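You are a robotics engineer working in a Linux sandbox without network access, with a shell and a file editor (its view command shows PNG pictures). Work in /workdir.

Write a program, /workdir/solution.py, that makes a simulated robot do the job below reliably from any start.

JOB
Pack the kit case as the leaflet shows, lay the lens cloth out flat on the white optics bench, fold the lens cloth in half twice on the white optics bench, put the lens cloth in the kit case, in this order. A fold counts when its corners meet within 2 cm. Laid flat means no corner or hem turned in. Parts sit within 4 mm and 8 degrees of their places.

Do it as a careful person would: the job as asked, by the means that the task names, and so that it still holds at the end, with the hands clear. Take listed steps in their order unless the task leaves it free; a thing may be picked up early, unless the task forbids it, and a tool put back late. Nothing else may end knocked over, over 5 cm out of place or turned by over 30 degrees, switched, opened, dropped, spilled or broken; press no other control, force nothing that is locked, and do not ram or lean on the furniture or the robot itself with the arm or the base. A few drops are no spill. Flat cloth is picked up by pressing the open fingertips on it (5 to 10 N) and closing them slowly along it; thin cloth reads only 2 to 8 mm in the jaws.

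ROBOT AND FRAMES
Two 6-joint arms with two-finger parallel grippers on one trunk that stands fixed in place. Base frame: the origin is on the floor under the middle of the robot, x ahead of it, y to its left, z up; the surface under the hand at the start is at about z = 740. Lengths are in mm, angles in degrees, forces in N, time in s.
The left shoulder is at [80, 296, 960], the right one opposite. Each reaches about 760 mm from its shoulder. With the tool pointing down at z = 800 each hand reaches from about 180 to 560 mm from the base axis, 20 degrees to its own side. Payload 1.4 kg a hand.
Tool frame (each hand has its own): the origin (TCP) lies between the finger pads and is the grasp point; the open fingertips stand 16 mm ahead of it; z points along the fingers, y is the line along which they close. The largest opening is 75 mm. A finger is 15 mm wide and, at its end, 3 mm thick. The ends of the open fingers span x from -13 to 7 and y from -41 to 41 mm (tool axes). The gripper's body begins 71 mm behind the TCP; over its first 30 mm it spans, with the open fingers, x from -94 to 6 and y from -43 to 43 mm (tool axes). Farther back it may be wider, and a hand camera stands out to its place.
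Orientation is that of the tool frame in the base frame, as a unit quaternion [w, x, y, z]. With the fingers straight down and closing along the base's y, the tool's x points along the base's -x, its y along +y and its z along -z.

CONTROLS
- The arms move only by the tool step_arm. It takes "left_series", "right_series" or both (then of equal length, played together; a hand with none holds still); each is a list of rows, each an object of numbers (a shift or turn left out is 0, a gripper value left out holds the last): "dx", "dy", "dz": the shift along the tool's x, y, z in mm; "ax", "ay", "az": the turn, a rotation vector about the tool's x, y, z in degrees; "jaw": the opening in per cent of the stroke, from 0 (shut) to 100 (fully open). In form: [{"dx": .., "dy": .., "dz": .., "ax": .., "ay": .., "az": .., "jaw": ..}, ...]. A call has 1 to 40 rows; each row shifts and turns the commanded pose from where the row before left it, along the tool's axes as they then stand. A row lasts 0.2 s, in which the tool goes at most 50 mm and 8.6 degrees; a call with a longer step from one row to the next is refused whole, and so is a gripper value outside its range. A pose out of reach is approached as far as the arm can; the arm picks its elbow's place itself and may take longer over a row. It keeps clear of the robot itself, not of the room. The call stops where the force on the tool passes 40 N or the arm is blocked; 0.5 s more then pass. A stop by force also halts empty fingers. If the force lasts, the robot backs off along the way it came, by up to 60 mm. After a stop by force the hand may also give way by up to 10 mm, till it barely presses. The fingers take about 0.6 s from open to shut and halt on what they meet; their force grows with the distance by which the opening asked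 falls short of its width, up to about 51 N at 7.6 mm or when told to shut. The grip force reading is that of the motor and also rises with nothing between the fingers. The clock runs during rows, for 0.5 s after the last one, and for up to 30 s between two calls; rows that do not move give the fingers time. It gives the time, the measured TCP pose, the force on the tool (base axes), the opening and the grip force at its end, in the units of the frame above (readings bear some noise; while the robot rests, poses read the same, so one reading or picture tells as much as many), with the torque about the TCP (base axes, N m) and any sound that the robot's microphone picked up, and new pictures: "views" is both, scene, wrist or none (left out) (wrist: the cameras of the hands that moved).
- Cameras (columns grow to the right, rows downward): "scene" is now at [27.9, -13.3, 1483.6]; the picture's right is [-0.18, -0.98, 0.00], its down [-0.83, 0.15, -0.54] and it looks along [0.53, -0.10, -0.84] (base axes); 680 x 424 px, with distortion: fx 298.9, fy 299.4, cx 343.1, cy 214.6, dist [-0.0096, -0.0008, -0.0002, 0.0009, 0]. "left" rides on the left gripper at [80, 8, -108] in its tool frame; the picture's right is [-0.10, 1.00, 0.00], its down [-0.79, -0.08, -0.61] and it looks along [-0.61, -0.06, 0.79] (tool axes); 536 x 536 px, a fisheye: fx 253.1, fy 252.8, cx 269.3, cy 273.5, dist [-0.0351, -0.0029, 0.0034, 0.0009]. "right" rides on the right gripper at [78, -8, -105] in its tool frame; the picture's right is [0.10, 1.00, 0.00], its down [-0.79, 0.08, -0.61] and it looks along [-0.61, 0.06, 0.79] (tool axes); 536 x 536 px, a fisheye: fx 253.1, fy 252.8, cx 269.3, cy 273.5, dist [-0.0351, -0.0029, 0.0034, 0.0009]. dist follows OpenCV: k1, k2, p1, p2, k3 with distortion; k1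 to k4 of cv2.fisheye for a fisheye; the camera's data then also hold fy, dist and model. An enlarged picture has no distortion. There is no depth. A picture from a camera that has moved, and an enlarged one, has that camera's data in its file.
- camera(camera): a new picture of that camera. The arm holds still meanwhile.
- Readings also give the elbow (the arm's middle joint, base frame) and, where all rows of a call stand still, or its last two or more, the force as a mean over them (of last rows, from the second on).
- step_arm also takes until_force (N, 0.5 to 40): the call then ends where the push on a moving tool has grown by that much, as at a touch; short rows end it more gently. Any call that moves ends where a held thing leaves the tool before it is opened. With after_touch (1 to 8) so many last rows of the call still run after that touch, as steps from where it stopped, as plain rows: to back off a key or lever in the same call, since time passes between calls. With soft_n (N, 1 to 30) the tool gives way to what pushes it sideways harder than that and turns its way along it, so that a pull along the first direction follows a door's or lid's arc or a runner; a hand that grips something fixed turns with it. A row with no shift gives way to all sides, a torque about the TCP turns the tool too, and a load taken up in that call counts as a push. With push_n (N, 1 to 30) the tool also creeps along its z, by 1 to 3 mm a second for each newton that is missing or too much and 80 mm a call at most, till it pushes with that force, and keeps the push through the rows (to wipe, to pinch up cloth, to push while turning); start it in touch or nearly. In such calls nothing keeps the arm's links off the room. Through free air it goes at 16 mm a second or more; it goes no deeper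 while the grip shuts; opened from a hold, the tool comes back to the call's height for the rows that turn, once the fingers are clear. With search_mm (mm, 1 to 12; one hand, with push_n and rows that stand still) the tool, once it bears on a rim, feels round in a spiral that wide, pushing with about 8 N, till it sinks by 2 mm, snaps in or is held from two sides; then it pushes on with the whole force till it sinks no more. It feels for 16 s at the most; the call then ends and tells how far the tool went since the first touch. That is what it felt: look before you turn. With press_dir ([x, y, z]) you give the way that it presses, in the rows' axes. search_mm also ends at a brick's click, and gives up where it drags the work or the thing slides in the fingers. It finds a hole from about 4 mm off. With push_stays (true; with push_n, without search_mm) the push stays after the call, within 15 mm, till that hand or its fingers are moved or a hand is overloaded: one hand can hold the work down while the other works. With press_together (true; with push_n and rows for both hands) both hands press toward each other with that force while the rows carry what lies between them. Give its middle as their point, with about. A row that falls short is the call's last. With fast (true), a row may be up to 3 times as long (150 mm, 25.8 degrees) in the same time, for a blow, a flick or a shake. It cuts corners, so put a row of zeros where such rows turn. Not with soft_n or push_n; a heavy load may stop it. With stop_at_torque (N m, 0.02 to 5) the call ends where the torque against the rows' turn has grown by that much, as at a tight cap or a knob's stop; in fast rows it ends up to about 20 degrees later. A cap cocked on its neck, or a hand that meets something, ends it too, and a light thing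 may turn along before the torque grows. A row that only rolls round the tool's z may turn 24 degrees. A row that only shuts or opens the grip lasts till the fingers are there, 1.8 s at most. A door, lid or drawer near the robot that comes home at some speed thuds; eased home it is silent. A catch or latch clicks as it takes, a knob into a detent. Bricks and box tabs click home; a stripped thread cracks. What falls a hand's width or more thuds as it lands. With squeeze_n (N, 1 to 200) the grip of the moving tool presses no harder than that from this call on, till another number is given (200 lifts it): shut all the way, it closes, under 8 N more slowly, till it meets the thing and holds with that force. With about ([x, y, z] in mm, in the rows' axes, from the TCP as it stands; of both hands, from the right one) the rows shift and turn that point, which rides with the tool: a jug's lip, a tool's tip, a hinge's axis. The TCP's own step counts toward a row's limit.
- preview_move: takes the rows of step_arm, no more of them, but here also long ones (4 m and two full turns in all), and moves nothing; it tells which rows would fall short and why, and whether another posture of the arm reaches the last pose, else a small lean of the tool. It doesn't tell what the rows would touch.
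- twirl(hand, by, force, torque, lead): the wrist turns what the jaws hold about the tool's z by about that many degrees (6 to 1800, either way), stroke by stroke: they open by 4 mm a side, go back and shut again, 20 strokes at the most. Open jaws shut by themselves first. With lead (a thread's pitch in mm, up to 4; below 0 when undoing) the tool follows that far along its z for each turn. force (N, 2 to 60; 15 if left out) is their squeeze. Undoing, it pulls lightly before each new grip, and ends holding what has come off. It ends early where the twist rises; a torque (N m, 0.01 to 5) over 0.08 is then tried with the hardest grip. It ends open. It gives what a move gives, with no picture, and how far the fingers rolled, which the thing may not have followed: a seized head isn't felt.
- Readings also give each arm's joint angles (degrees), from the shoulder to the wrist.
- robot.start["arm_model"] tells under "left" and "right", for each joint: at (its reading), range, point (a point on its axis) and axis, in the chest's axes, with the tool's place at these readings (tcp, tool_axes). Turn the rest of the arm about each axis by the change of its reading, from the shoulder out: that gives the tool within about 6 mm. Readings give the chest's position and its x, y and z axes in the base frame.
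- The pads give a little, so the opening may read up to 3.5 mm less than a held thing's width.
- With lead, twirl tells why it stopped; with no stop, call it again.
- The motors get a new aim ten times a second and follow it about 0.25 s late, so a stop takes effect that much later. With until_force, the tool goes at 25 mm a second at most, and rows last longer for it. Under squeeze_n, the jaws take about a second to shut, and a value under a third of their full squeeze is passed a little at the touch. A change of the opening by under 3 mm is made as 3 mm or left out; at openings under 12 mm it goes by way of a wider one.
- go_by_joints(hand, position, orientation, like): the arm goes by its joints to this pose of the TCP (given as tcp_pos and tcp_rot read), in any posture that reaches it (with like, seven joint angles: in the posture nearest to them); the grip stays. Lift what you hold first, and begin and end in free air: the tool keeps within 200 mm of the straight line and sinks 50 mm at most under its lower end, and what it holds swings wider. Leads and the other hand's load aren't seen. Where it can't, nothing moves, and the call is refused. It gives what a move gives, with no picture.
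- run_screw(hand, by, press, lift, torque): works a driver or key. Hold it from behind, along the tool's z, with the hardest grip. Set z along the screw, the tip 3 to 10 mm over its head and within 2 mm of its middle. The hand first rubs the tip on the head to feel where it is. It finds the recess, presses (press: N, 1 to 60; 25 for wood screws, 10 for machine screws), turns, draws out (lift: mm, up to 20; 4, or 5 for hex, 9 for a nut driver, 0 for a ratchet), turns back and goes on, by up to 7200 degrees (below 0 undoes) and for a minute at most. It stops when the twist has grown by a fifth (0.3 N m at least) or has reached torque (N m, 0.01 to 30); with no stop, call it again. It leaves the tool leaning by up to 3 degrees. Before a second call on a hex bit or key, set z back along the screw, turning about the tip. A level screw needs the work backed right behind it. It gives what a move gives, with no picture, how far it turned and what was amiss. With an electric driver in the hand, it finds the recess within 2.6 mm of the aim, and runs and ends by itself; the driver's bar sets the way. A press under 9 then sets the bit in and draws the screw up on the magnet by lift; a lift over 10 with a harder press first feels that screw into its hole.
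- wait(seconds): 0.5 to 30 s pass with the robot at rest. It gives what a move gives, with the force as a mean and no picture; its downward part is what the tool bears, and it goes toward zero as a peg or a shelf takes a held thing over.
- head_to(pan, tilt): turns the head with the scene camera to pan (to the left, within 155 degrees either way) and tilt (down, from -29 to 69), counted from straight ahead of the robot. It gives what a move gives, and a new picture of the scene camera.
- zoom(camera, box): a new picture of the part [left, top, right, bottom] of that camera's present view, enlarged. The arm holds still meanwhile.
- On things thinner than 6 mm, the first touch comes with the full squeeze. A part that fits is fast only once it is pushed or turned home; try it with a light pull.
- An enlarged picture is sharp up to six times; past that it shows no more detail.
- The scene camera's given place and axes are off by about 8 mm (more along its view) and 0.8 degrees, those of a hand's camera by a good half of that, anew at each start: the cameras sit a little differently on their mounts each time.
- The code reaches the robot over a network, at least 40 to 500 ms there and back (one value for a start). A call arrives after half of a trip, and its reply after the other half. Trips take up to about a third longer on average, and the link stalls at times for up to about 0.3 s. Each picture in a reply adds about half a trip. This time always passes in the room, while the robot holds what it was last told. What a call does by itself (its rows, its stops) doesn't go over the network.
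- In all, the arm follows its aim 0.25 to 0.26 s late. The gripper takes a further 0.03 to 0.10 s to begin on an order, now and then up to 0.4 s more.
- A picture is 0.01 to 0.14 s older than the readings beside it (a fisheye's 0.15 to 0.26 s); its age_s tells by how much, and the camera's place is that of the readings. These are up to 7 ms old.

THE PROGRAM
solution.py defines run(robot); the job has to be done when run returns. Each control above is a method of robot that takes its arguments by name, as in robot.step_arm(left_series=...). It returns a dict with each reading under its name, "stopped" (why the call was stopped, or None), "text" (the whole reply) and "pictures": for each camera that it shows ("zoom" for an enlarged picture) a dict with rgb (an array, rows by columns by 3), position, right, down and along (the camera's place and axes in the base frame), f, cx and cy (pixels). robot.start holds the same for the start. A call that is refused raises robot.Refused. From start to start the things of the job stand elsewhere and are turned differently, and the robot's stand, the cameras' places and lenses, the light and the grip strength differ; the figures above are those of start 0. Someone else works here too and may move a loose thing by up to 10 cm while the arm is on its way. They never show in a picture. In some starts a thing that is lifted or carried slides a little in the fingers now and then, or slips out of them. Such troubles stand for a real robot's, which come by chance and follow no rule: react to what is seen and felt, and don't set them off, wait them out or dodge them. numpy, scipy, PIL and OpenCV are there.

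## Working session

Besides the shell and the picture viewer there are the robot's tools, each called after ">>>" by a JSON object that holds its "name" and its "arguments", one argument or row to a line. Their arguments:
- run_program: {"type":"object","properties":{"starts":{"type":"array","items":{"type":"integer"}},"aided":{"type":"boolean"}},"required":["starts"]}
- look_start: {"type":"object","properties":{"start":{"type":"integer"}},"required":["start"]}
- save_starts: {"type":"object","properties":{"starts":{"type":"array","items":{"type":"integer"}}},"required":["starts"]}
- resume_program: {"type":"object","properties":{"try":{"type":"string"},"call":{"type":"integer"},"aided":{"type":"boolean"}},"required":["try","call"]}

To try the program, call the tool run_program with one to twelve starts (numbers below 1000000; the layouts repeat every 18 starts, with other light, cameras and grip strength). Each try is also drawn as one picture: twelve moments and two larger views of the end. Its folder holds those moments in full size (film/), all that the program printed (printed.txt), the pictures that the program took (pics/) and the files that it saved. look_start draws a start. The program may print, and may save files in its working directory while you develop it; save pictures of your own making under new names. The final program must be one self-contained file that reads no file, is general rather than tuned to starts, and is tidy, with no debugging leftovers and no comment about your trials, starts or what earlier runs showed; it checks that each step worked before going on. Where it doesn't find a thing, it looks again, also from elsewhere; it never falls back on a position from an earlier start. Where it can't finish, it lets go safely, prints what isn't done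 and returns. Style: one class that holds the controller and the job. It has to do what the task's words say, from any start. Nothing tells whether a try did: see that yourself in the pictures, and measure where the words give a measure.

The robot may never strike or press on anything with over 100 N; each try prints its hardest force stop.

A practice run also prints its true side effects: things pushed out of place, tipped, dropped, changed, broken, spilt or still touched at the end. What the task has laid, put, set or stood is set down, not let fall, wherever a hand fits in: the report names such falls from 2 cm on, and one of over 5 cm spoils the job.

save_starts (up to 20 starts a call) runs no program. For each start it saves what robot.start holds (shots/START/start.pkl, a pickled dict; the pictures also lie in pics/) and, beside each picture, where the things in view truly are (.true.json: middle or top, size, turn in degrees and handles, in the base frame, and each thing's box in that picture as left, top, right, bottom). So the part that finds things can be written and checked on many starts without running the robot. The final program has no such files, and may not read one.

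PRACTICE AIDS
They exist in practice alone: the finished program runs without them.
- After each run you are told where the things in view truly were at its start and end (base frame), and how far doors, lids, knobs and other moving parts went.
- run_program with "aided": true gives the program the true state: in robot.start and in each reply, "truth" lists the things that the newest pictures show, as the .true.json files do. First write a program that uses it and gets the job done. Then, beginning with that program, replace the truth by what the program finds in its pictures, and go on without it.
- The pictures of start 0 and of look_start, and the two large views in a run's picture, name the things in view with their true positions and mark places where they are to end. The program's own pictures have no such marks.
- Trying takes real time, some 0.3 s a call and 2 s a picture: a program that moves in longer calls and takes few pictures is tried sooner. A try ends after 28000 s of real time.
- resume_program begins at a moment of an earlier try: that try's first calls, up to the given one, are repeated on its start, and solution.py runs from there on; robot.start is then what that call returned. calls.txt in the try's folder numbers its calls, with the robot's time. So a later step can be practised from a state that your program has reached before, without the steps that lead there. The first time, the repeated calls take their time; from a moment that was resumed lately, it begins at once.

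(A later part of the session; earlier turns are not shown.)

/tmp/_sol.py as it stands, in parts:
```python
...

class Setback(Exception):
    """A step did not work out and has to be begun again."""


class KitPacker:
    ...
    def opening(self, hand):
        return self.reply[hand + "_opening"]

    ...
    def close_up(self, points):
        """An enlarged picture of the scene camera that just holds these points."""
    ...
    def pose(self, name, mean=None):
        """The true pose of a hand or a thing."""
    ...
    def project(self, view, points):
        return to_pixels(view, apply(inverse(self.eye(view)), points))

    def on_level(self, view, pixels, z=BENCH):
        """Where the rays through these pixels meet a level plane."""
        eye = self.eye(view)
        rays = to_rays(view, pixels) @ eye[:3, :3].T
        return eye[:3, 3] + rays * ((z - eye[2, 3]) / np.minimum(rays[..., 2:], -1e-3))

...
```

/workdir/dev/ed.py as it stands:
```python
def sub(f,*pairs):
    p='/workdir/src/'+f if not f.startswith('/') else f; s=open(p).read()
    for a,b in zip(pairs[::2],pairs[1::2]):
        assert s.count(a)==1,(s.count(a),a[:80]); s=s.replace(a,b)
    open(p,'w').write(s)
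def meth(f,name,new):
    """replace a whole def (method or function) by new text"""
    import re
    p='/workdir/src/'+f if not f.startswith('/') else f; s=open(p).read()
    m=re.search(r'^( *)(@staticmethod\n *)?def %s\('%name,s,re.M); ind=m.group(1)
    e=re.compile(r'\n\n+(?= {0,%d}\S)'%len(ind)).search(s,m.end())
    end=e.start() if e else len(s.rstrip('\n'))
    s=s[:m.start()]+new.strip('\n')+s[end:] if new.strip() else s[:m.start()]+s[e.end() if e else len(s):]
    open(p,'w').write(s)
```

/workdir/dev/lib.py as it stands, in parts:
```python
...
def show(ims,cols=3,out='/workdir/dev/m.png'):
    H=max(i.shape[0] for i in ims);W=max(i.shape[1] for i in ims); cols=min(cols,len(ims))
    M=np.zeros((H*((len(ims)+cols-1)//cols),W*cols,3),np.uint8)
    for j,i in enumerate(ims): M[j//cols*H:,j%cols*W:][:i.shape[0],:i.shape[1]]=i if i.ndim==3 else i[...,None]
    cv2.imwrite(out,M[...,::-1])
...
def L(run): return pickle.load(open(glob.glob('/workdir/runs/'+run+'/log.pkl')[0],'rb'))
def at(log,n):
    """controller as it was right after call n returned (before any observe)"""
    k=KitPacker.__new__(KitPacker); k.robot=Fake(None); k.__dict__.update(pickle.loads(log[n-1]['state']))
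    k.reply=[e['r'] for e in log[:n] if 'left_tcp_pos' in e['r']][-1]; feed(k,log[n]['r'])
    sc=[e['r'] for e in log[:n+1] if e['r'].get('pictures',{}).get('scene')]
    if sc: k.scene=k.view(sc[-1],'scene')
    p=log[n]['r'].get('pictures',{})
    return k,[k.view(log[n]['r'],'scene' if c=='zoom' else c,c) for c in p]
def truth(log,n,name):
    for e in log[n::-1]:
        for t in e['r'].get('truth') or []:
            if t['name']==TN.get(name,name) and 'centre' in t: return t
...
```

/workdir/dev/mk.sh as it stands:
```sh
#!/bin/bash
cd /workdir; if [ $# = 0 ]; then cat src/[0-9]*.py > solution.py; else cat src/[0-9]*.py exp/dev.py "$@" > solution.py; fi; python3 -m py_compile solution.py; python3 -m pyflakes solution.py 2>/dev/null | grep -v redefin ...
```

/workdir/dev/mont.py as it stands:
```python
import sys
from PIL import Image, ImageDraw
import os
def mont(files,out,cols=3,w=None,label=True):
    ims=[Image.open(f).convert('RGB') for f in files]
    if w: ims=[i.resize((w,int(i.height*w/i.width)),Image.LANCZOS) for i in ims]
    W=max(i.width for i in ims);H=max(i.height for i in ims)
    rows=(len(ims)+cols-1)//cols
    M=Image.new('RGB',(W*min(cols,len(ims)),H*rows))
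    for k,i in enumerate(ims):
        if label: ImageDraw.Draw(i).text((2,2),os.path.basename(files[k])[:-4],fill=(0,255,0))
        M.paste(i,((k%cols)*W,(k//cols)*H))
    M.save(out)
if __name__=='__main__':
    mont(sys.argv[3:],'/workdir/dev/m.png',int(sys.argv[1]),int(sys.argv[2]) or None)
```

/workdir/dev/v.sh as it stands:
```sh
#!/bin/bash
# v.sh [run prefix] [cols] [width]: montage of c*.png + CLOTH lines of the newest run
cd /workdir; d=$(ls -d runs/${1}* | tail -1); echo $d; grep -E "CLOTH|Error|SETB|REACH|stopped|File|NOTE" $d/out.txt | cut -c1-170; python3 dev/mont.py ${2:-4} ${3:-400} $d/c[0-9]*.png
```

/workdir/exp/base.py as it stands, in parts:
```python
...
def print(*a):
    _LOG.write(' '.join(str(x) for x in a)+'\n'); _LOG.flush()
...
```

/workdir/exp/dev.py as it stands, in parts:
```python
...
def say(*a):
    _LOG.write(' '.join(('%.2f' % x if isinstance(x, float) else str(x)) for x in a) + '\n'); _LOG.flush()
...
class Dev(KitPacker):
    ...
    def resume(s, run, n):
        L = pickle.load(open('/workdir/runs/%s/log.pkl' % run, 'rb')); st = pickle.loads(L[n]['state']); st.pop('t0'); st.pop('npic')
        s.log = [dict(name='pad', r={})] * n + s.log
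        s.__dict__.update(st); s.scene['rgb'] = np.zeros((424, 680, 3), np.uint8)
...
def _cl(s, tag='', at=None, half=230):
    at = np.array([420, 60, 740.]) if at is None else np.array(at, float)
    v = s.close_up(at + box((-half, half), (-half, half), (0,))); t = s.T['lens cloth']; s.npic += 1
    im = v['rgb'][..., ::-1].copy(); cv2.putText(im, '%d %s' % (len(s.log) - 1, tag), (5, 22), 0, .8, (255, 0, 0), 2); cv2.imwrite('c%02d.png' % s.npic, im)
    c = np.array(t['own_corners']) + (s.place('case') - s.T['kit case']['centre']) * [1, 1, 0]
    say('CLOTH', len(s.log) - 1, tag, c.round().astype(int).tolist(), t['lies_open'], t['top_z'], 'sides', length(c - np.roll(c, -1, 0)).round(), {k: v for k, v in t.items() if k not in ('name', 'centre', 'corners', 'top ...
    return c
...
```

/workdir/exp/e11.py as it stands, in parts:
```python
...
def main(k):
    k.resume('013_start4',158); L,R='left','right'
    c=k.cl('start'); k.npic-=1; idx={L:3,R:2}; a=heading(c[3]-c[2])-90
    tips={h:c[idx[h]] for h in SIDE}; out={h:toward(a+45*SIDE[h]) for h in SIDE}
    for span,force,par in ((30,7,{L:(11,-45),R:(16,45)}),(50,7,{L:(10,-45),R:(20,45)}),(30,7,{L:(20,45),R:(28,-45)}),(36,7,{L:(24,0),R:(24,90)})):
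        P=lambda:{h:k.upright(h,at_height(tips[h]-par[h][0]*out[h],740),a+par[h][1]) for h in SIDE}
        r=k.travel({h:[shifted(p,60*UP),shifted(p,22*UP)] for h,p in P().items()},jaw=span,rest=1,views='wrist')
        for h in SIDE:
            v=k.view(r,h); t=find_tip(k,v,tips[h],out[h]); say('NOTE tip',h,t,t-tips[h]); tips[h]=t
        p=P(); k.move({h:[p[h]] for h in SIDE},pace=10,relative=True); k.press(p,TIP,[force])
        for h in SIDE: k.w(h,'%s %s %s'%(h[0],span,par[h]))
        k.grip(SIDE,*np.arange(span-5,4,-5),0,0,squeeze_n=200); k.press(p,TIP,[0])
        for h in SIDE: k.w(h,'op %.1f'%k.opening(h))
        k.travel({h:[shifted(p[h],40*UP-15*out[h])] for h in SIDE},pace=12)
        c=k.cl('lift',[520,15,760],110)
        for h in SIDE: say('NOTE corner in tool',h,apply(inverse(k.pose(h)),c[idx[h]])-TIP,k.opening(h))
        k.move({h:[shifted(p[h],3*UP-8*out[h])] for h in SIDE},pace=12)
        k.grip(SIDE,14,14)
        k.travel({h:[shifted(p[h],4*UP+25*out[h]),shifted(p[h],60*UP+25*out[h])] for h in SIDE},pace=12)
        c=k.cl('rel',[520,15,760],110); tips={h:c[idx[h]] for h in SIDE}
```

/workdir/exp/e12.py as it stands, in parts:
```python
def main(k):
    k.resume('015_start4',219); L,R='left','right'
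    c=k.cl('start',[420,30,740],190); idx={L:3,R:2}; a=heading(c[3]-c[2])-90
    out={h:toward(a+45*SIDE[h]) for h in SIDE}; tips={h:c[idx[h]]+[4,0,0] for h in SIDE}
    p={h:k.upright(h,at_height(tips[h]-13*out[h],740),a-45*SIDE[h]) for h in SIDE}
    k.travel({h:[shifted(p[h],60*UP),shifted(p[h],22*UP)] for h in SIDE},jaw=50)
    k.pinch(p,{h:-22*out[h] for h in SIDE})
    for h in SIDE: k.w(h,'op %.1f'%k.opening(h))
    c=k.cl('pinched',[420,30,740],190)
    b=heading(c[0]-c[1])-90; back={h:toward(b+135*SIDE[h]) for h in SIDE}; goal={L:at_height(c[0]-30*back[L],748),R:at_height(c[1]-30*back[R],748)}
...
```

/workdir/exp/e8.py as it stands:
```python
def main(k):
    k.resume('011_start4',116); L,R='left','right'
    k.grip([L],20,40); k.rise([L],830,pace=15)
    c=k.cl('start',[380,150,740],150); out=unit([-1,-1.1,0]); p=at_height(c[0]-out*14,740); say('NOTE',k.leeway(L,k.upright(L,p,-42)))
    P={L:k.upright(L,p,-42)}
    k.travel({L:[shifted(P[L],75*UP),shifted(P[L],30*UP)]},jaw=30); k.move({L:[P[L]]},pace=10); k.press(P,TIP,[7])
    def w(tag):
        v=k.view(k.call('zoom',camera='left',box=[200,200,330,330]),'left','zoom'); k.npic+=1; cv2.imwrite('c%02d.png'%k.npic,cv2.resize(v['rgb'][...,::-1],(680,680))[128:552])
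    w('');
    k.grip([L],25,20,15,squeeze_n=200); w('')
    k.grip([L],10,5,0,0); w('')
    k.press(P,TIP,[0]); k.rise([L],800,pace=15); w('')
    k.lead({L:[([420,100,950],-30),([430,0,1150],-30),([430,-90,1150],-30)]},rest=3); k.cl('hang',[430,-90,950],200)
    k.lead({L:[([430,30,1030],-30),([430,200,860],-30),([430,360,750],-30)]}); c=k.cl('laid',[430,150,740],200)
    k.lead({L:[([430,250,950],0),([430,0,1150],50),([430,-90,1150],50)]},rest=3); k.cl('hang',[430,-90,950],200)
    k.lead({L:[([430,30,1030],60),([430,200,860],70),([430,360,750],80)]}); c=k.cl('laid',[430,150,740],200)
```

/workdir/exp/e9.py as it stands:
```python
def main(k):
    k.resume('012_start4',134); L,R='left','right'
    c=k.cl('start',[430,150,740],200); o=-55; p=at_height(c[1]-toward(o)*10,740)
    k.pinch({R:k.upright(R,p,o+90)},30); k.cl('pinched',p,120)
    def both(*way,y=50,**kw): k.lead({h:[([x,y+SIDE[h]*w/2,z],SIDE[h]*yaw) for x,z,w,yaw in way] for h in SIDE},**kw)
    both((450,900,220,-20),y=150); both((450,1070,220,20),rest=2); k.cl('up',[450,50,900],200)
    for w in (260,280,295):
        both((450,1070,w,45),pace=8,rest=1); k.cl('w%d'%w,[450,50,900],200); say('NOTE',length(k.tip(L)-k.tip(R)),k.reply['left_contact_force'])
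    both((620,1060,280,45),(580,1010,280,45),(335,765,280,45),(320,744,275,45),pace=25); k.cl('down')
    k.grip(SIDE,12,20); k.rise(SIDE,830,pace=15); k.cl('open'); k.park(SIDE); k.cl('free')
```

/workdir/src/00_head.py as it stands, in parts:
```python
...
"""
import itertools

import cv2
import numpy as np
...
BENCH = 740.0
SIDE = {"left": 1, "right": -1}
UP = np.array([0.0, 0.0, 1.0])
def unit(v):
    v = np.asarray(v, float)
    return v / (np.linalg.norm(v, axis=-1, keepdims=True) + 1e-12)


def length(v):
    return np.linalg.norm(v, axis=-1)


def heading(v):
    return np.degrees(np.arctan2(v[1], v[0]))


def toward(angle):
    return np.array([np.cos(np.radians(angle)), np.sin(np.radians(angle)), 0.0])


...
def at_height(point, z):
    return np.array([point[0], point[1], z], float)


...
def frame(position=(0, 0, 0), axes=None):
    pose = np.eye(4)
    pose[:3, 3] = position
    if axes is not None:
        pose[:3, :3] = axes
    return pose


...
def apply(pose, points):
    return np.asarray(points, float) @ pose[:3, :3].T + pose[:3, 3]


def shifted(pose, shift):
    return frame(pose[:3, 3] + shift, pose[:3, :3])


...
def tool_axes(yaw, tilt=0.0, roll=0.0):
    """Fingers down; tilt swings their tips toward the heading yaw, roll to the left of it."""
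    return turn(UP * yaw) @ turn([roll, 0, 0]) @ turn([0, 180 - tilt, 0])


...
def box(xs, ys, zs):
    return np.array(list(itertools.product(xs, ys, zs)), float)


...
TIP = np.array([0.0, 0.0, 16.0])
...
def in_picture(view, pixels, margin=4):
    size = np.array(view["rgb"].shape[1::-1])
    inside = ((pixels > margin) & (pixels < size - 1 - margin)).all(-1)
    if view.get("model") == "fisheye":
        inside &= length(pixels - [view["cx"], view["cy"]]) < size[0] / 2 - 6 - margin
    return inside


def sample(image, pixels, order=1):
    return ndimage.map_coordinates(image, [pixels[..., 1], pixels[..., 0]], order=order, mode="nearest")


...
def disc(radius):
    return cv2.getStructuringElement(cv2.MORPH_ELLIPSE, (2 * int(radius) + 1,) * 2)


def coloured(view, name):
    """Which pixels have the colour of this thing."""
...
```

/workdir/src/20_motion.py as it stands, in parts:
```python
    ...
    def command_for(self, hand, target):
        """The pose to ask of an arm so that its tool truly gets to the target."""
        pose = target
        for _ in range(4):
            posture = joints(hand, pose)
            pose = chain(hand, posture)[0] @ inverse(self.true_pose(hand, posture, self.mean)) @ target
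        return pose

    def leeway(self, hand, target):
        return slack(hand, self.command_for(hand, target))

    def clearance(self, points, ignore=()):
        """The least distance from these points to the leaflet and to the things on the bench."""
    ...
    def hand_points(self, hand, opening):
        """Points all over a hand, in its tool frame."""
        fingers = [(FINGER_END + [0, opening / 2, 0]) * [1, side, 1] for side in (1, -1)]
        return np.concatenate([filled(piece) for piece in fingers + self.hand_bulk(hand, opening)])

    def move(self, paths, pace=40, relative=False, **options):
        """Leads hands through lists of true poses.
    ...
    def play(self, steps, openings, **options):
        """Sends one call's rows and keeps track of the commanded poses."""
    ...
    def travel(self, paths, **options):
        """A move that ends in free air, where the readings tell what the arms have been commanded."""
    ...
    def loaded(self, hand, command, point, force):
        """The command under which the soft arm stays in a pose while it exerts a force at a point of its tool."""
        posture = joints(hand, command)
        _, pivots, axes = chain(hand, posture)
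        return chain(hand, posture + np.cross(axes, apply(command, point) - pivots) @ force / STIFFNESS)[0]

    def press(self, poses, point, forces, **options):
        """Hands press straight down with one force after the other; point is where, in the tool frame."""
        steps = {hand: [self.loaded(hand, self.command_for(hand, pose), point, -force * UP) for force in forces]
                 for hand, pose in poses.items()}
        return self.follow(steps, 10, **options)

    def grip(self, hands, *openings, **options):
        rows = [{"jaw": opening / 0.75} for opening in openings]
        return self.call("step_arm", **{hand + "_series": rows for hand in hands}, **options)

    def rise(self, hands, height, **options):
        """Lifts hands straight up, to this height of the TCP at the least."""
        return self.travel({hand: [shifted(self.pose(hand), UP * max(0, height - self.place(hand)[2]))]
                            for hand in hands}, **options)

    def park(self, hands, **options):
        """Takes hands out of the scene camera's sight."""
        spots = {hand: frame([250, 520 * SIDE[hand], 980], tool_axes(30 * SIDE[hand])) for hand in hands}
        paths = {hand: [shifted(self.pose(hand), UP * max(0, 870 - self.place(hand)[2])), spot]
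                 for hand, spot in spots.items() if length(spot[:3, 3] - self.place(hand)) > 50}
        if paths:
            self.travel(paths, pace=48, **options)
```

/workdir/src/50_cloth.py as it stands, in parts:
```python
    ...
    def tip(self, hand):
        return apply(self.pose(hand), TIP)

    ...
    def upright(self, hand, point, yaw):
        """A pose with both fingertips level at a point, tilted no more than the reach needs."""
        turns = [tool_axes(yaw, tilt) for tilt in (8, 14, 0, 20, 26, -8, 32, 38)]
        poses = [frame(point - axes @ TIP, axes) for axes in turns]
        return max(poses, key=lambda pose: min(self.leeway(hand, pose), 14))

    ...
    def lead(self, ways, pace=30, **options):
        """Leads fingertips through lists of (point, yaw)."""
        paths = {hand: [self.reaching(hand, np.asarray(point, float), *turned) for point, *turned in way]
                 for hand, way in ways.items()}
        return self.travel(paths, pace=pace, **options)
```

View /workdir/dev/m.png

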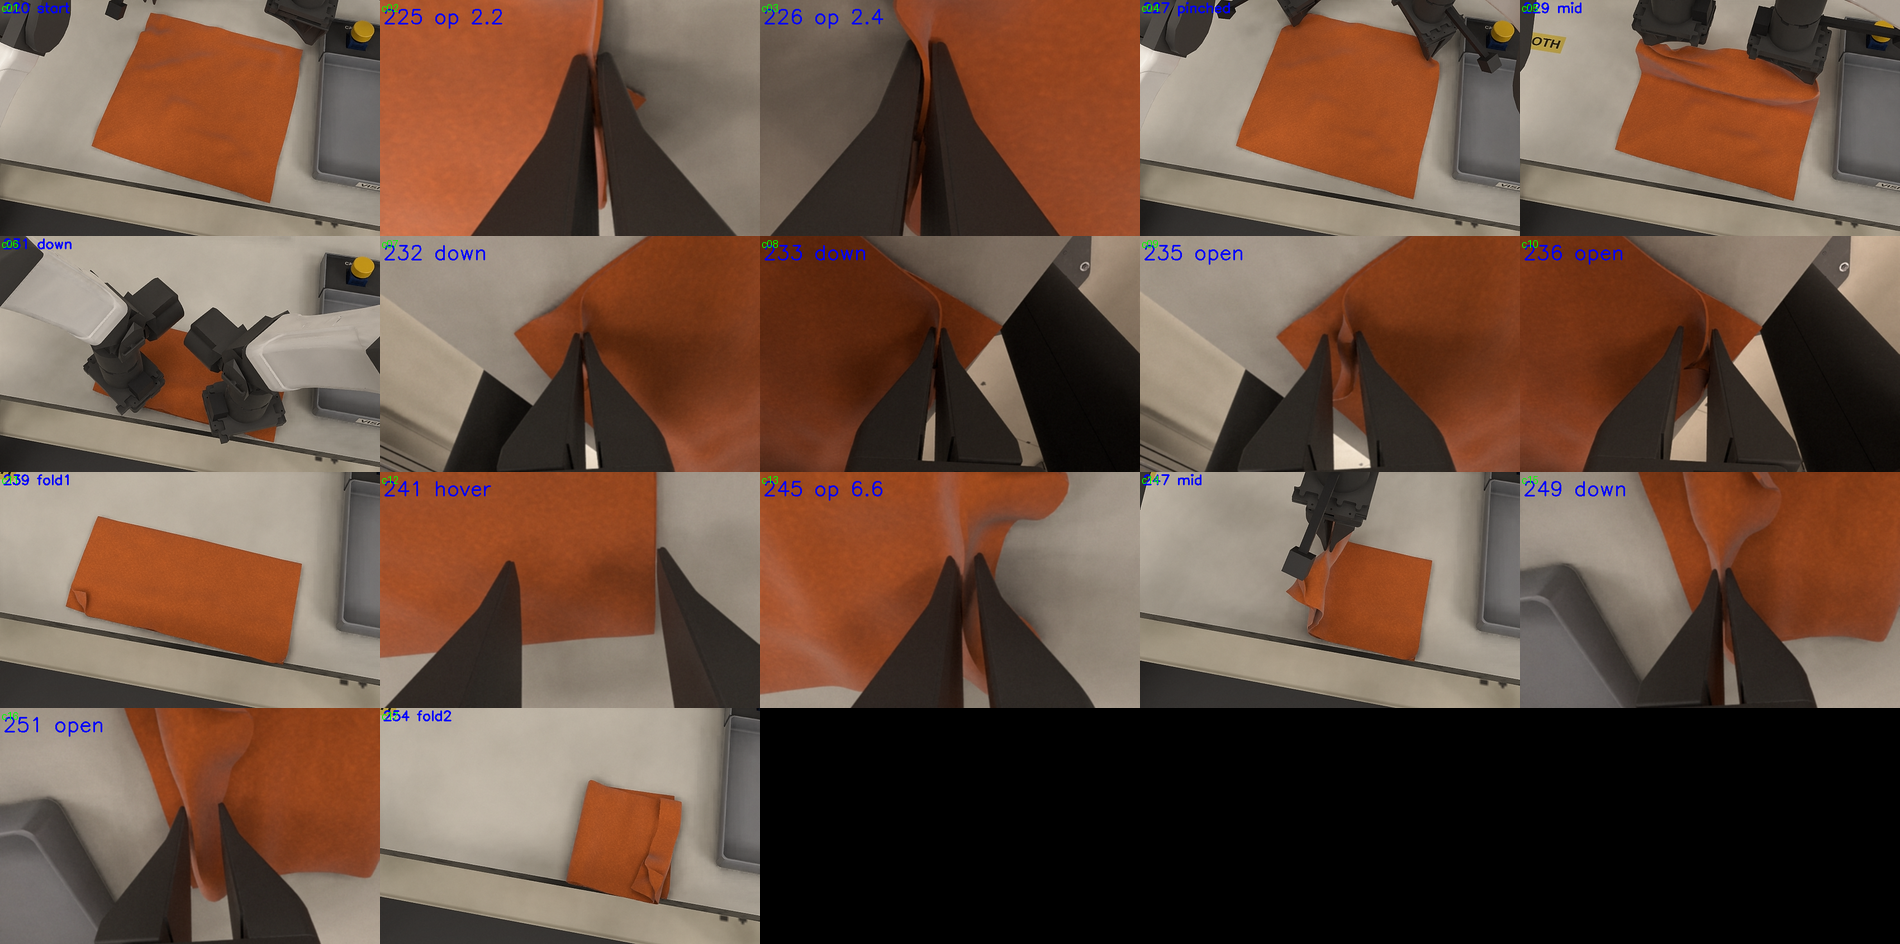

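```bash
cd /workdir
cat > /tmp/e.py <<'E'
exec(open('dev/ed.py').read())
meth('50_cloth.py','pinch','''
    def stroke(self, poses, slides, first, last, force):
        """Presses the fingertips on the cloth and slowly changes their opening, while the hands slide along."""
        self.travel({hand: [shifted(pose, 24 * UP)] for hand, pose in poses.items()}, jaw=first, pace=15)
        self.move({hand: [pose] for hand, pose in poses.items()}, pace=10, relative=True)
        self.press(poses, TIP, [force])
        shares = np.r_[np.linspace(0, 1, int(abs(last - first) / 4))[1:], 1, 1, 1]
        loads = -UP * np.c_[[force] * (len(shares) - 1) + [0]]
        self.play({hand: [self.loaded(hand, self.command_for(hand, shifted(pose, share * slides[hand])), TIP, load)
                          for share, load in zip(shares, loads)] for hand, pose in poses.items()},
                  first + (last - first) * shares, squeeze_n=200)
''')
E
python3 /tmp/e.py
cat > exp/e13.py <<'E'
def main(k):
    k.resume('016_start4',239); L,R='left','right'
    c=k.cl('start',[360,30,740],150); b=heading(c[0]-c[1])-90; o=toward(b+135)
    p={L:k.upright(L,at_height(c[0]-48*o,743),b+45)}
    k.travel({L:[shifted(p[L],70*UP),shifted(p[L],24*UP)]},jaw=20); k.w(L,'hover',130)
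    k.stroke(p,{L:25*o},20,70,4); k.w(L,'smoothed',130)
    k.rise([L],800); k.park(SIDE); c=k.cl('smoothed',[360,30,740],150)
    along=unit((c[0]+c[3]-c[1]-c[2])*[1,1,0]); a=heading(along)-90; m=c[0]+70*toward(a); g=c[1]+70*toward(a)
    def P(pt,tilt):
        ax=tool_axes(a-90,tilt); return frame(pt-ax@[5*np.sign(tilt),0,16],ax)
    p={L:P(at_height(m-8*along,743),38)}; say('NOTE',k.leeway(L,p[L]))
    k.travel({L:[shifted(p[L],70*UP),shifted(p[L],24*UP)]},jaw=44); k.w(L,'hover',130)
    k.stroke(p,{L:0*UP},44,0,7); k.w(L,'op %.1f'%k.opening(L),130)
    goal=at_height(g+4*along,756); say('NOTE',k.leeway(L,P(goal,-25)),k.clearance(apply(P(goal,-25),k.hand_points(L,40))))
    k.travel({L:[P((k.tip(L)+goal)/2+125*UP,0)]},pace=20); k.cl('mid',[360,30,740],150)
    k.travel({L:[P(goal,-25)]},pace=20); k.w(L,'down',130); k.cl('down',[360,30,740],150)
    k.grip([L],15,30,44); k.w(L,'open',130)
    k.travel({L:[shifted(k.pose(L),-15*along+5*UP),shifted(k.pose(L),60*UP-15*along)]},pace=12)
    k.park(SIDE); c=k.cl('fold2',[360,30,740],150)
E
dev/mk.sh exp/e13.py
```

```text
(no output)
```

>>> {"name": "resume_program", "arguments": {
  "try": "016_start4",
  "call": 239,
  "aided": true
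}}

```text
start 4: the program ran to its end; ended at 473 s after 21 calls; force stops 0; side effects: lens cloth is still touched; picture: runs/017_start4/film.png
truly, at the start (base frame, mm): vision camera middle [477.0, -101.0, 765.0], turned 147.0 degrees; camera lens middle [536.0, 35.0, 765.0], turned -97.0 degrees; dust cap middle [482.0, 60.0, 748.0], turned -76.0 degrees; lens cap middle [574.0, -24.0, 748.0], turned 88.0 degrees; lens cloth middle [486.0, 295.0, 760.0], its own corners [[434.0, 344.0, 741.0], [494.0, 303.0, 741.0], [594.0, 205.0, 741.0], [458.0, 271.0, 774.0]], 19% lying open; white optics bench top [555.0, 70.0, 740.0], turned -90.0 degrees; kit case top [410.0, -255.0, 744.0], turned -90.0 degrees; kit case middle [448.0, -255.0, 757.0], turned -90.0 degrees
truly, at the end (base frame, mm): vision camera middle [559.0, -207.0, 769.0], turned 89.0 degrees; camera lens middle [557.0, -313.0, 769.0], turned -128.0 degrees; dust cap middle [559.0, -207.0, 798.0], turned -106.0 degrees; lens cap middle [558.0, -313.0, 797.0], turned 53.0 degrees; lens cloth middle [294.0, 35.0, 747.0], its own corners [[232.0, 108.0, 679.0], [237.0, -49.0, 733.0], [233.0, -48.0, 743.0], [268.0, -16.0, 761.0]], 30% lying open; white optics bench top [555.0, 70.0, 740.0], turned -90.0 degrees; kit case top [412.0, -258.0, 744.0], turned -91.0 degrees; kit case middle [450.0, -258.0, 757.0], turned -91.0 degrees
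EXC
```

```bash
cd /workdir; dev/v.sh 017 4 400
```

```text
runs/017_start4
CLOTH 240 start [[280, 199, 743], [254, -93, 741], [254, -91, 752], [297, 174, 760]] 0.51 760.00 sides [293.  11. 269.  35.] 
CLOTH 250 smoothed [[246, 231, 740], [246, -63, 738], [244, -61, 749], [265, 207, 755]] 0.50 755.00 sides [294.  11. 269.  34.] 
NOTE 22.96
NOTE -28.53 14.73
CLOTH 259 mid [[238, 215, 743], [245, -50, 737], [243, -49, 747], [274, 90, 847]] 0.35 892.00 sides [265.  10. 174. 167.] 
260 t473/76 l [315.2 -44.1 788.7] yaw -92 tilt 22 F [-2  4  0] op 2.6  REACH  
  File "solution.py", line 1212, in run
  File "solution.py", line 1243, in main
  File "solution.py", line 728, in travel
    raise Setback("the move was stopped: " + reply["stopped"])
<run_path>.Setback: the move was stopped: out of reach
```

View /workdir/dev/m.png

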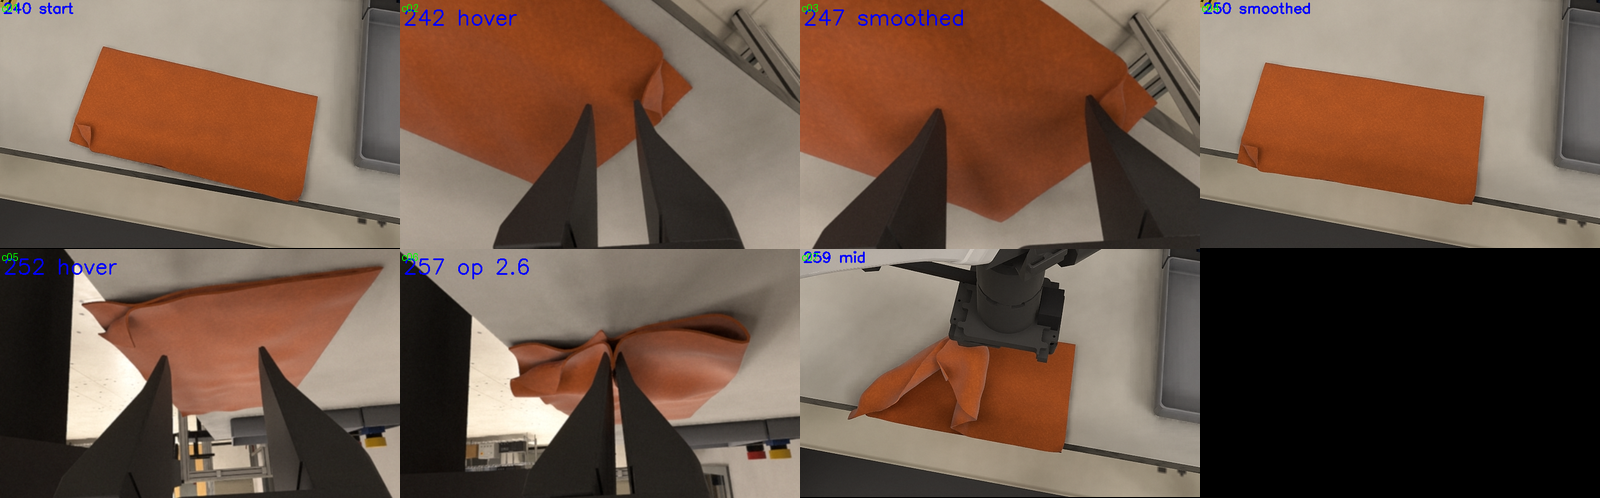

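```bash
cd /workdir
cat > /tmp/a.py <<'E'
import json,glob,numpy as np
for s in range(18):
    T={}
    for f in glob.glob('/workdir/shots/%d/pics/*.true.json'%s):
        d=json.load(open(f)); 
        for t in (d if isinstance(d,list) else d.get('things',d.get('truth'))): T.setdefault(t['name'],[]).append(t)
    g=lambda n:[t for t in T.get(n,[]) if 'centre' in t or 'bench' in n]
    b=g('white optics bench')[0]; c=g('kit case'); l=g('leaflet'); cl=g('lens cloth'); top=b.get('top') or b.get('top_centre') or b
    print(s,'bench',top if isinstance(top,list) else top,'case',c and c[0]['centre'][:2],'leaf',l and (l[0]['centre'][:2],l[0]['yaw']),'cloth',cl and cl[0]['centre'][:2])
E
python3 /tmp/a.py 2>&1 | cut -c1-200
```

```text
0 bench [555.0, 120.0, 740.0] case [448.0, -205.0] leaf ([717.0, 151.0], -95.0) cloth [498.0, 399.0]
1 bench [605.0, -30.0, 740.0] case [498.0, -355.0] leaf [] cloth [482.0, 329.0]
2 bench [555.0, -80.0, 740.0] case [448.0, -405.0] leaf [] cloth [431.0, 240.0]
3 bench [555.0, -80.0, 740.0] case [448.0, -405.0] leaf ([721.0, -88.0], -94.0) cloth [425.0, 165.0]
4 bench [555.0, 70.0, 740.0] case [448.0, -255.0] leaf [] cloth [486.0, 295.0]
5 bench [555.0, -80.0, 740.0] case [448.0, -405.0] leaf ([750.0, -41.0], -91.0) cloth [503.0, 167.0]
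6 bench [555.0, -130.0, 740.0] case [448.0, -455.0] leaf [] cloth [485.0, 167.0]
7 bench [605.0, 70.0, 740.0] case [498.0, -255.0] leaf [] cloth [546.0, 426.0]
8 bench [505.0, -130.0, 740.0] case [398.0, -455.0] leaf ([699.0, -165.0], -89.0) cloth [471.0, 145.0]
9 bench [555.0, 20.0, 740.0] case [448.0, -305.0] leaf ([725.0, 111.0], -89.0) cloth [430.0, 273.0]
10 bench [555.0, 120.0, 740.0] case [448.0, -205.0] leaf ([735.0, 81.0], -95.0) cloth [489.0, 440.0]
Traceback (most recent call last):
  File "/tmp/a.py", line 8, in <module>
    b=g('white optics bench')[0]; c=g('kit case'); l=g('leaflet'); cl=g('lens cloth'); top=b.get('top') or b.get('top_centre') or b
      ~~~~~~~~~~~~~~~~~~~~~~~^^^
IndexError: list index out of range
```

```bash
cd /workdir; cat > src/50_see_cloth.py <<'E'

    # ------------------------------------------------------------------ seeing the cloth

    def hem(self, view):
        """The cloth's outline as points 2 mm apart, anticlockwise, and which of them border on something bright."""
        mask = cv2.morphologyEx(coloured(view, "cloth").astype(np.uint8), cv2.MORPH_CLOSE, disc(2))
        rims = [rim[:, 0] for rim in cv2.findContours(mask, cv2.RETR_EXTERNAL, cv2.CHAIN_APPROX_NONE)[0]]
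        rims = [rim for rim in rims if len(rim) > 60 and length(self.on_level(view, rim.mean(0)) - [450, 0, BENCH]) < 750]
        if not rims:
            raise Setback("the cloth is not in sight")
        pixels = ndimage.gaussian_filter1d(max(rims, key=cv2.contourArea).astype(float), 0.8, 0, mode="wrap")
        points = self.on_level(view, pixels, BENCH + 2)
        run = np.cumsum(length(points - np.roll(points, 1, 0)))
        points = np.transpose([np.interp(np.arange(0, run[-1], 2.0), run, axis, period=run[-1]) for axis in points.T])
        outward = np.cross(unit(np.roll(points, -2, 0) - np.roll(points, 2, 0)), UP)
        beside = self.project(view, points + 4 * outward)
        return points, in_picture(view, beside) & ~sample(coloured(view, "lens"), beside, 0)

    def corners(self, view):
        """The pointed places of the cloth's outline: tip, heading outward, and how unlike a true corner each is."""
        points, free = self.hem(view)
        ahead, behind = ([np.roll(points, side * step, 0) for step in (3, 8, 13)] for side in (-1, 1))
        first, second = unit(ahead[2] - ahead[0]), unit(behind[2] - behind[0])
        angle = np.degrees(np.arctan2(np.cross(first, second)[:, 2], (first * second).sum(1))) % 360
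        jut = np.cross(points - behind[0], unit(ahead[0] - behind[0]))[:, 2]
        jut += np.cross(points - behind[1], unit(ahead[1] - behind[1]))[:, 2]
        found = []
        for i in np.flatnonzero((jut == ndimage.maximum_filter1d(jut, 11, mode="wrap")) & (jut > 7) & free):
            bent = sum(abs(np.cross(way[i], spot[i] - side[0][i])[2])
                       for way, side in ((first, ahead), (second, behind)) for spot in (points, side[1]))
            found.append(Corner(points[i], heading(-first[i] - second[i]), abs(angle[i] - 88) / 15 + bent / 3))
        return found
E
git -C /workdir status >/dev/null 2>&1 || true; mv src/50_cloth.py src/60_cloth.py
cat > /tmp/e.py <<'E'
exec(open('dev/ed.py').read())
sub('00_head.py','import itertools\n','import itertools\nfrom collections import namedtuple\n','class Setback(','Corner = namedtuple("Corner", "tip out flaw")\n\n\nclass Setback(')
E
python3 /tmp/e.py
cat > dev/c1.py <<'E'
exec(open('dev/lib.py').read())
ims=[]
for run,ns in (('011_start4',None),('012_start4',None),('013_start4',[158]),('016_start4',[220,227,239,254]),('015_start4',[160])):
    log=L(run)
    for n,e in enumerate(log):
        if (ns and n in ns) or (not ns and e['name']=='zoom' and e['args']['camera']=='scene' and truth(log,n,'lens cloth')['top_z']<790):
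            k,vs=at(log,n)
            for v in vs:
                try: P,F=k.hem(v)
                except Setback: continue
                im=v['rgb'].copy()
                for u,f in zip(k.project(v,P),F): cv2.circle(im,tuple(map(int,u)),1,(0,255,0) if f else (255,0,0),-1)
                for c in k.corners(v):
                    u=k.project(v,np.array([c.tip,c.tip+25*toward(c.out)])).astype(int); cv2.line(im,tuple(map(int,u[0])),tuple(map(int,u[1])),(0,0,255),2); cv2.putText(im,'%.1f'%c.flaw,tuple(map(int,u[1])),0,.8,(0,0,255),2)
                ims.append(cv2.resize(im,None,fx=.6,fy=.6,interpolation=cv2.INTER_AREA)[:255])
                if v['camera']=='scene' and ns:
                    T=np.array(truth(log,n,'lens cloth')['own_corners']); print(n,[(c.tip-T[np.argmin(length(T-c.tip))])[:2].round().tolist() for c in k.corners(v)])
                elif ns: print(n,v['camera'],[c.tip.round(1).tolist() for c in k.corners(v)])
                if n==158: print([c.tip.round(1).tolist() for c in k.corners(v)])
show(ims,4)
E
python3 dev/c1.py
```

```text
Traceback (most recent call last):
  File "/tmp/e.py", line 2, in <module>
    sub('00_head.py','import itertools\n','import itertools\nfrom collections import namedtuple\n','class Setback(','Corner = namedtuple("Corner", "tip out flaw")\n\n\nclass Setback(')
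    ~~~^^^^^^^^^^^^^^^^^^^^^^^^^^^^^^^^^^^^^^^^^^^^^^^^^^^^^^^^^^^^^^^^^^^^^^^^^^^^^^^^^^^^^^^^^^^^^^^^^^^^^^^^^^^^^^^^^^^^^^^^^^^^^^^^^^^^^^^^^^^^^^^^^^^^^^^^^^^^^^^^^^^^^^^^^^^^^^^^^
  File "<string>", line 4, in sub
AssertionError: (0, 'class Setback(')
Traceback (most recent call last):
  File "/workdir/dev/c1.py", line 13, in <module>
    for c in k.corners(v):
             ~~~~~~~~~^^^
  File "/tmp/_sol.py", line 1161, in corners
    found.append(Corner(points[i], heading(-first[i] - second[i]), abs(angle[i] - 88) / 15 + bent / 3))
                 ^^^^^^
NameError: name 'Corner' is not defined
```

View /workdir/dev/m.png

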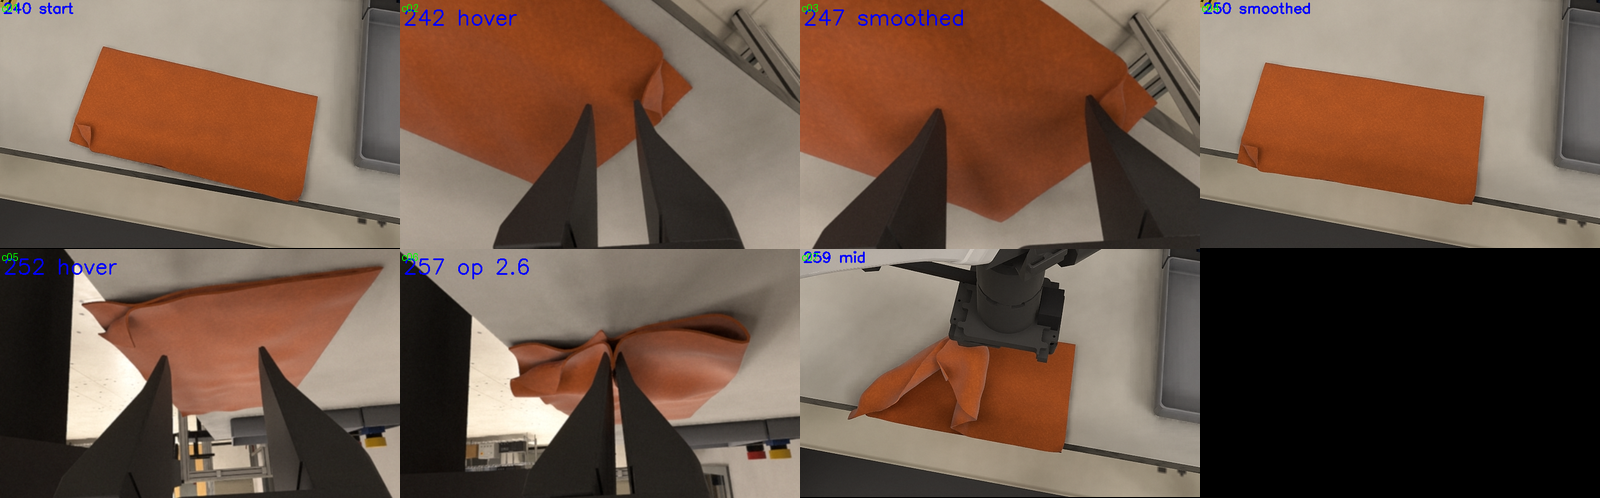

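```bash
cd /workdir; cat > /tmp/e.py <<'E'
exec(open('dev/ed.py').read())
sub('00_head.py','import itertools\n','import itertools\nfrom collections import namedtuple\n')
sub('10_core.py','class Setback(','Corner = namedtuple("Corner", "tip out flaw")\n\n\nclass Setback(')
E
python3 /tmp/e.py; rm dev/m.png; python3 dev/c1.py
```

```text
158 [[14.0, -14.0], [-8.0, -3.0], [-23.0, 31.0], [17.0, -8.0], [13.0, -9.0]]
[[556.4, 160.9, 742.0], [310.2, 187.6, 742.0], [296.2, -59.3, 742.0], [336.3, -98.3, 742.0], [509.7, -128.4, 742.0]]
220 [[15.0, -14.0], [18.0, -8.0], [13.0, -6.0], [13.0, -10.0]]
227 [[10.0, 3.0], [19.0, -8.0], [13.0, -6.0], [-6.0, -40.0]]
239 [[141.0, 4.0], [17.0, -9.0], [157.0, -21.0]]
254 [[161.0, 63.0], [4.0, 5.0], [135.0, -27.0], [142.0, -16.0]]
160 right [[508.1, -131.0, 742.0], [551.9, 157.7, 742.0], [300.4, 229.0, 742.0]]
160 left [[275.5, -101.5, 742.0], [320.7, -113.8, 742.0], [505.3, -125.6, 742.0], [555.3, 161.0, 742.0]]
```

View /workdir/dev/m.png

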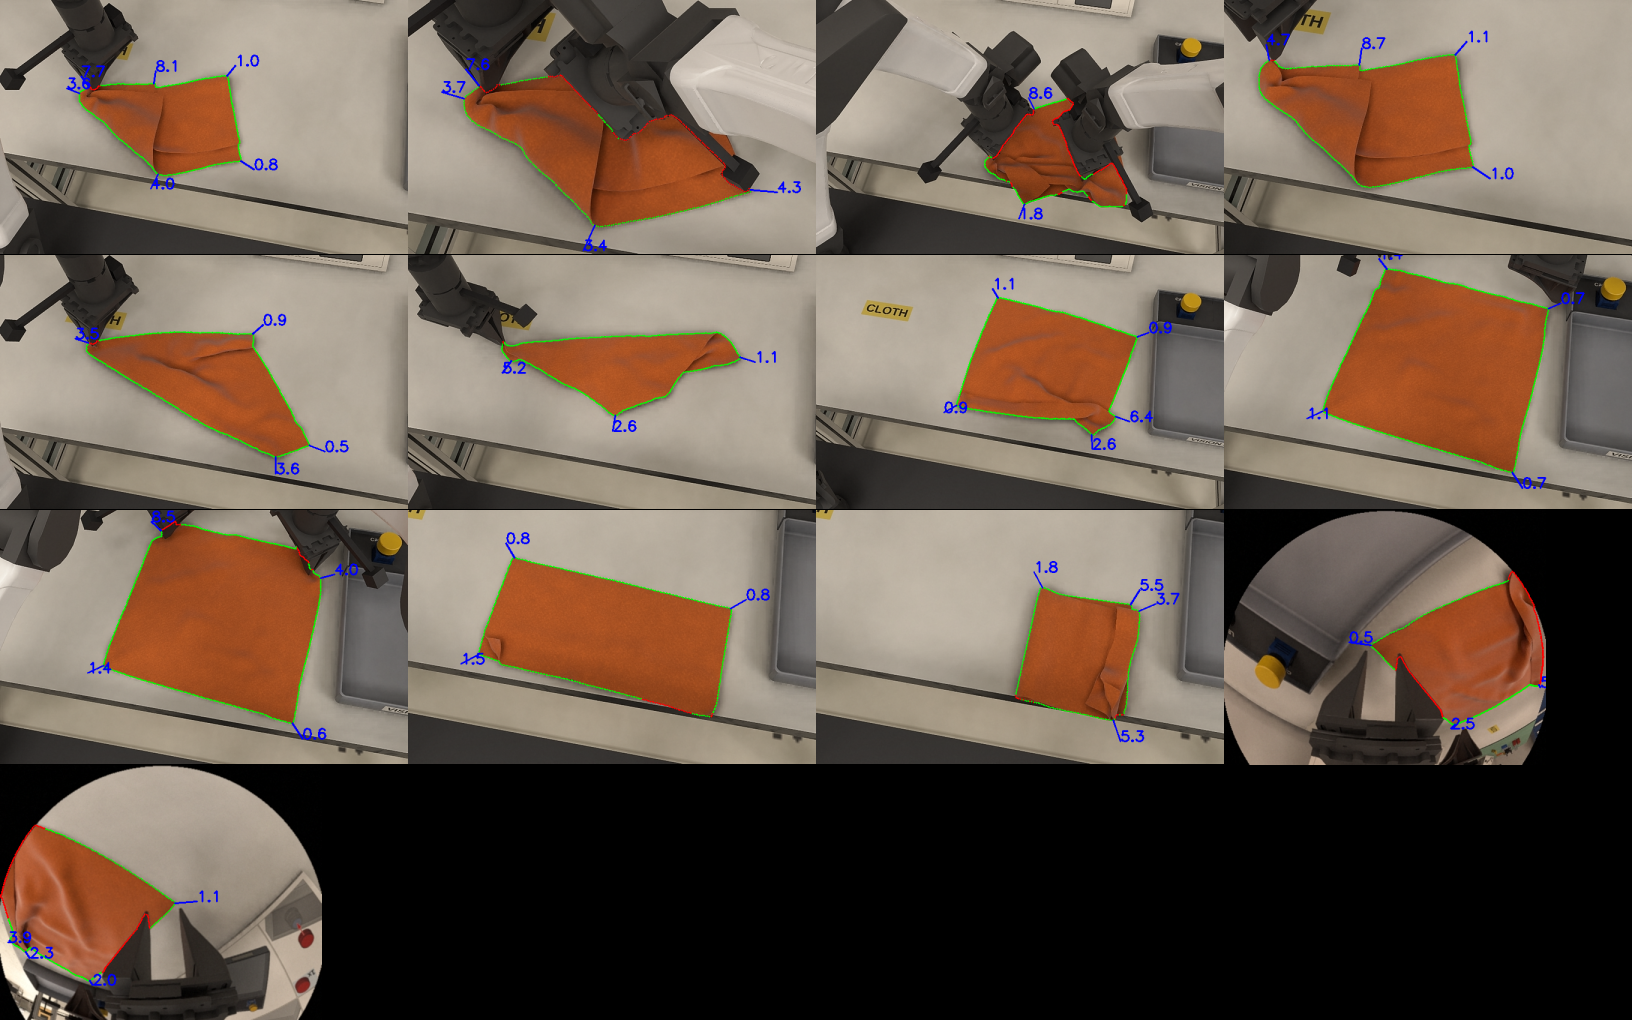

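```bash
cd /workdir; cat > /tmp/e.py <<'E'
exec(open('dev/ed.py').read())
meth('60_cloth.py','upright','''
    def upright(self, hand, point, yaw, roll=0):
        """A pose with both fingertips about level at a point, tilted no more than the reach needs."""
        turns = [tool_axes(yaw, tilt, roll) for tilt in (8, 14, 0, 20, 26, -8, 32, 38)]
        poses = [frame(point - axes @ TIP + 6 * abs(axes[2, 0]) * UP, axes) for axes in turns]
        return max(poses, key=lambda pose: min(self.leeway(hand, pose), 14))
''')
E
python3 /tmp/e.py
cat > exp/e14.py <<'E'
def main(k):
    k.resume('015_start4',219); L,R='left','right'; Y=70; X=300
    def both(*way,y=Y,**kw): k.lead({h:[([x,y+SIDE[h]*w/2,z],SIDE[h]*yaw) for x,z,w,yaw in way] for h in SIDE},**kw)
    for depth in ({L:22,R:28},{L:28,R:22},{L:36,R:36}):
        v=k.close_up([X+150,Y,740]+box((-200,200),(-200,200),(0,))); cs=k.corners(v)
        far={h:max(cs,key=lambda c:c.tip@[1,SIDE[h],0]) for h in SIDE}; a=heading(far[L].tip-far[R].tip)-90
        out={h:toward(a+45*SIDE[h]) for h in SIDE}; todo=list(SIDE); span=48
        for attempt in range(3):
            p={h:k.upright(h,at_height(far[h].tip+(span/2-depth[h])*out[h],741),a-45*SIDE[h],-4*SIDE[h]) for h in todo}
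            k.travel({h:[shifted(p[h],60*UP)] for h in todo},jaw=span)
            k.stroke(p,{h:-20*out[h] for h in todo},span,0,7)
            for h in todo: k.w(h,'%s d%d op %.1f'%(h[0],depth[h],k.opening(h)))
            todo=[h for h in todo if k.opening(h)<.6]
            if not todo: break
            for h in todo: depth[h]+=6
        both((550,900,250,-70),(580,1060,255,-90),(650,1045,262,-90),rest=3); k.cl('up',[560,Y,900],200)
        both((620,1000,268,-90),(X+50,780,268,-110),(X+16,746,268,-120),pace=20)
        back={h:toward(135*SIDE[h]) for h in SIDE}
        k.grip(SIDE,14,40)
        for h in SIDE: k.w(h,'open',110)
        k.travel({h:[shifted(k.pose(h),48*back[h])] for h in SIDE},pace=8,relative=True)
        k.rise(SIDE,800,pace=15)
        k.park(SIDE); k.cl('free',[X+150,Y,740],190)
E
dev/mk.sh exp/e14.py
```

```text
(no output)
```

>>> {"name": "resume_program", "arguments": {
  "try": "015_start4",
  "call": 219,
  "aided": true
}}

```text
start 4: the program ran to its end; ended at 504 s after 54 calls; force stops 0; side effects: none; picture: runs/018_start4/film.png
truly, at the start (base frame, mm): vision camera middle [477.0, -101.0, 765.0], turned 147.0 degrees; camera lens middle [536.0, 35.0, 765.0], turned -97.0 degrees; dust cap middle [482.0, 60.0, 748.0], turned -76.0 degrees; lens cap middle [574.0, -24.0, 748.0], turned 88.0 degrees; lens cloth middle [486.0, 295.0, 760.0], its own corners [[434.0, 344.0, 741.0], [494.0, 303.0, 741.0], [594.0, 205.0, 741.0], [458.0, 271.0, 774.0]], 19% lying open; white optics bench top [555.0, 70.0, 740.0], turned -90.0 degrees; kit case top [410.0, -255.0, 744.0], turned -90.0 degrees; kit case middle [448.0, -255.0, 757.0], turned -90.0 degrees
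truly, at the end (base frame, mm): vision camera middle [559.0, -207.0, 769.0], turned 89.0 degrees; camera lens middle [557.0, -313.0, 769.0], turned -128.0 degrees; dust cap middle [559.0, -207.0, 798.0], turned -106.0 degrees; lens cap middle [558.0, -313.0, 797.0], turned 53.0 degrees; lens cloth middle [417.0, 68.0, 742.0], its own corners [[507.0, 216.0, 742.0], [496.0, -72.0, 741.0], [280.0, -69.0, 741.0], [281.0, 196.0, 749.0]], 87% lying open; white optics bench top [555.0, 70.0, 740.0], turned -90.0 degrees; kit case top [412.0, -258.0, 744.0], turned -91.0 degrees; kit case middle [450.0, -258.0, 757.0], turned -91.0 degrees
```

```bash
cd /workdir; dev/v.sh 018 6 320
```

```text
runs/018_start4
CLOTH 229 up [[608, 218, 769], [622, -71, 763], [636, -54, 1050], [633, 202, 1045]] 0.14 1050.00 sides [289. 288. 256. 278.] 
CLOTH 237 free [[530, 223, 742], [540, -69, 741], [305, -76, 745], [295, 210, 749]] 0.90 752.00 sides [292. 235. 286. 235.] 
CLOTH 247 up [[646, 215, 1034], [664, -65, 1036], [636, -90, 806], [639, 195, 793]] 0.14 1053.00 sides [281. 233. 285. 242.] 
CLOTH 255 free [[314, 207, 744], [318, -75, 748], [548, -85, 741], [545, 205, 742]] 0.89 753.00 sides [282. 230. 290. 231.] 
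CLOTH 265 up [[598, 222, 781], [618, -66, 784], [641, -48, 1043], [630, 194, 1048]] 0.13 1051.00 sides [289. 261. 242. 270.] 
CLOTH 273 free [[514, 207, 742], [503, -81, 741], [287, -78, 741], [288, 187, 749]] 0.87 756.00 sides [288. 216. 265. 227.] 
```

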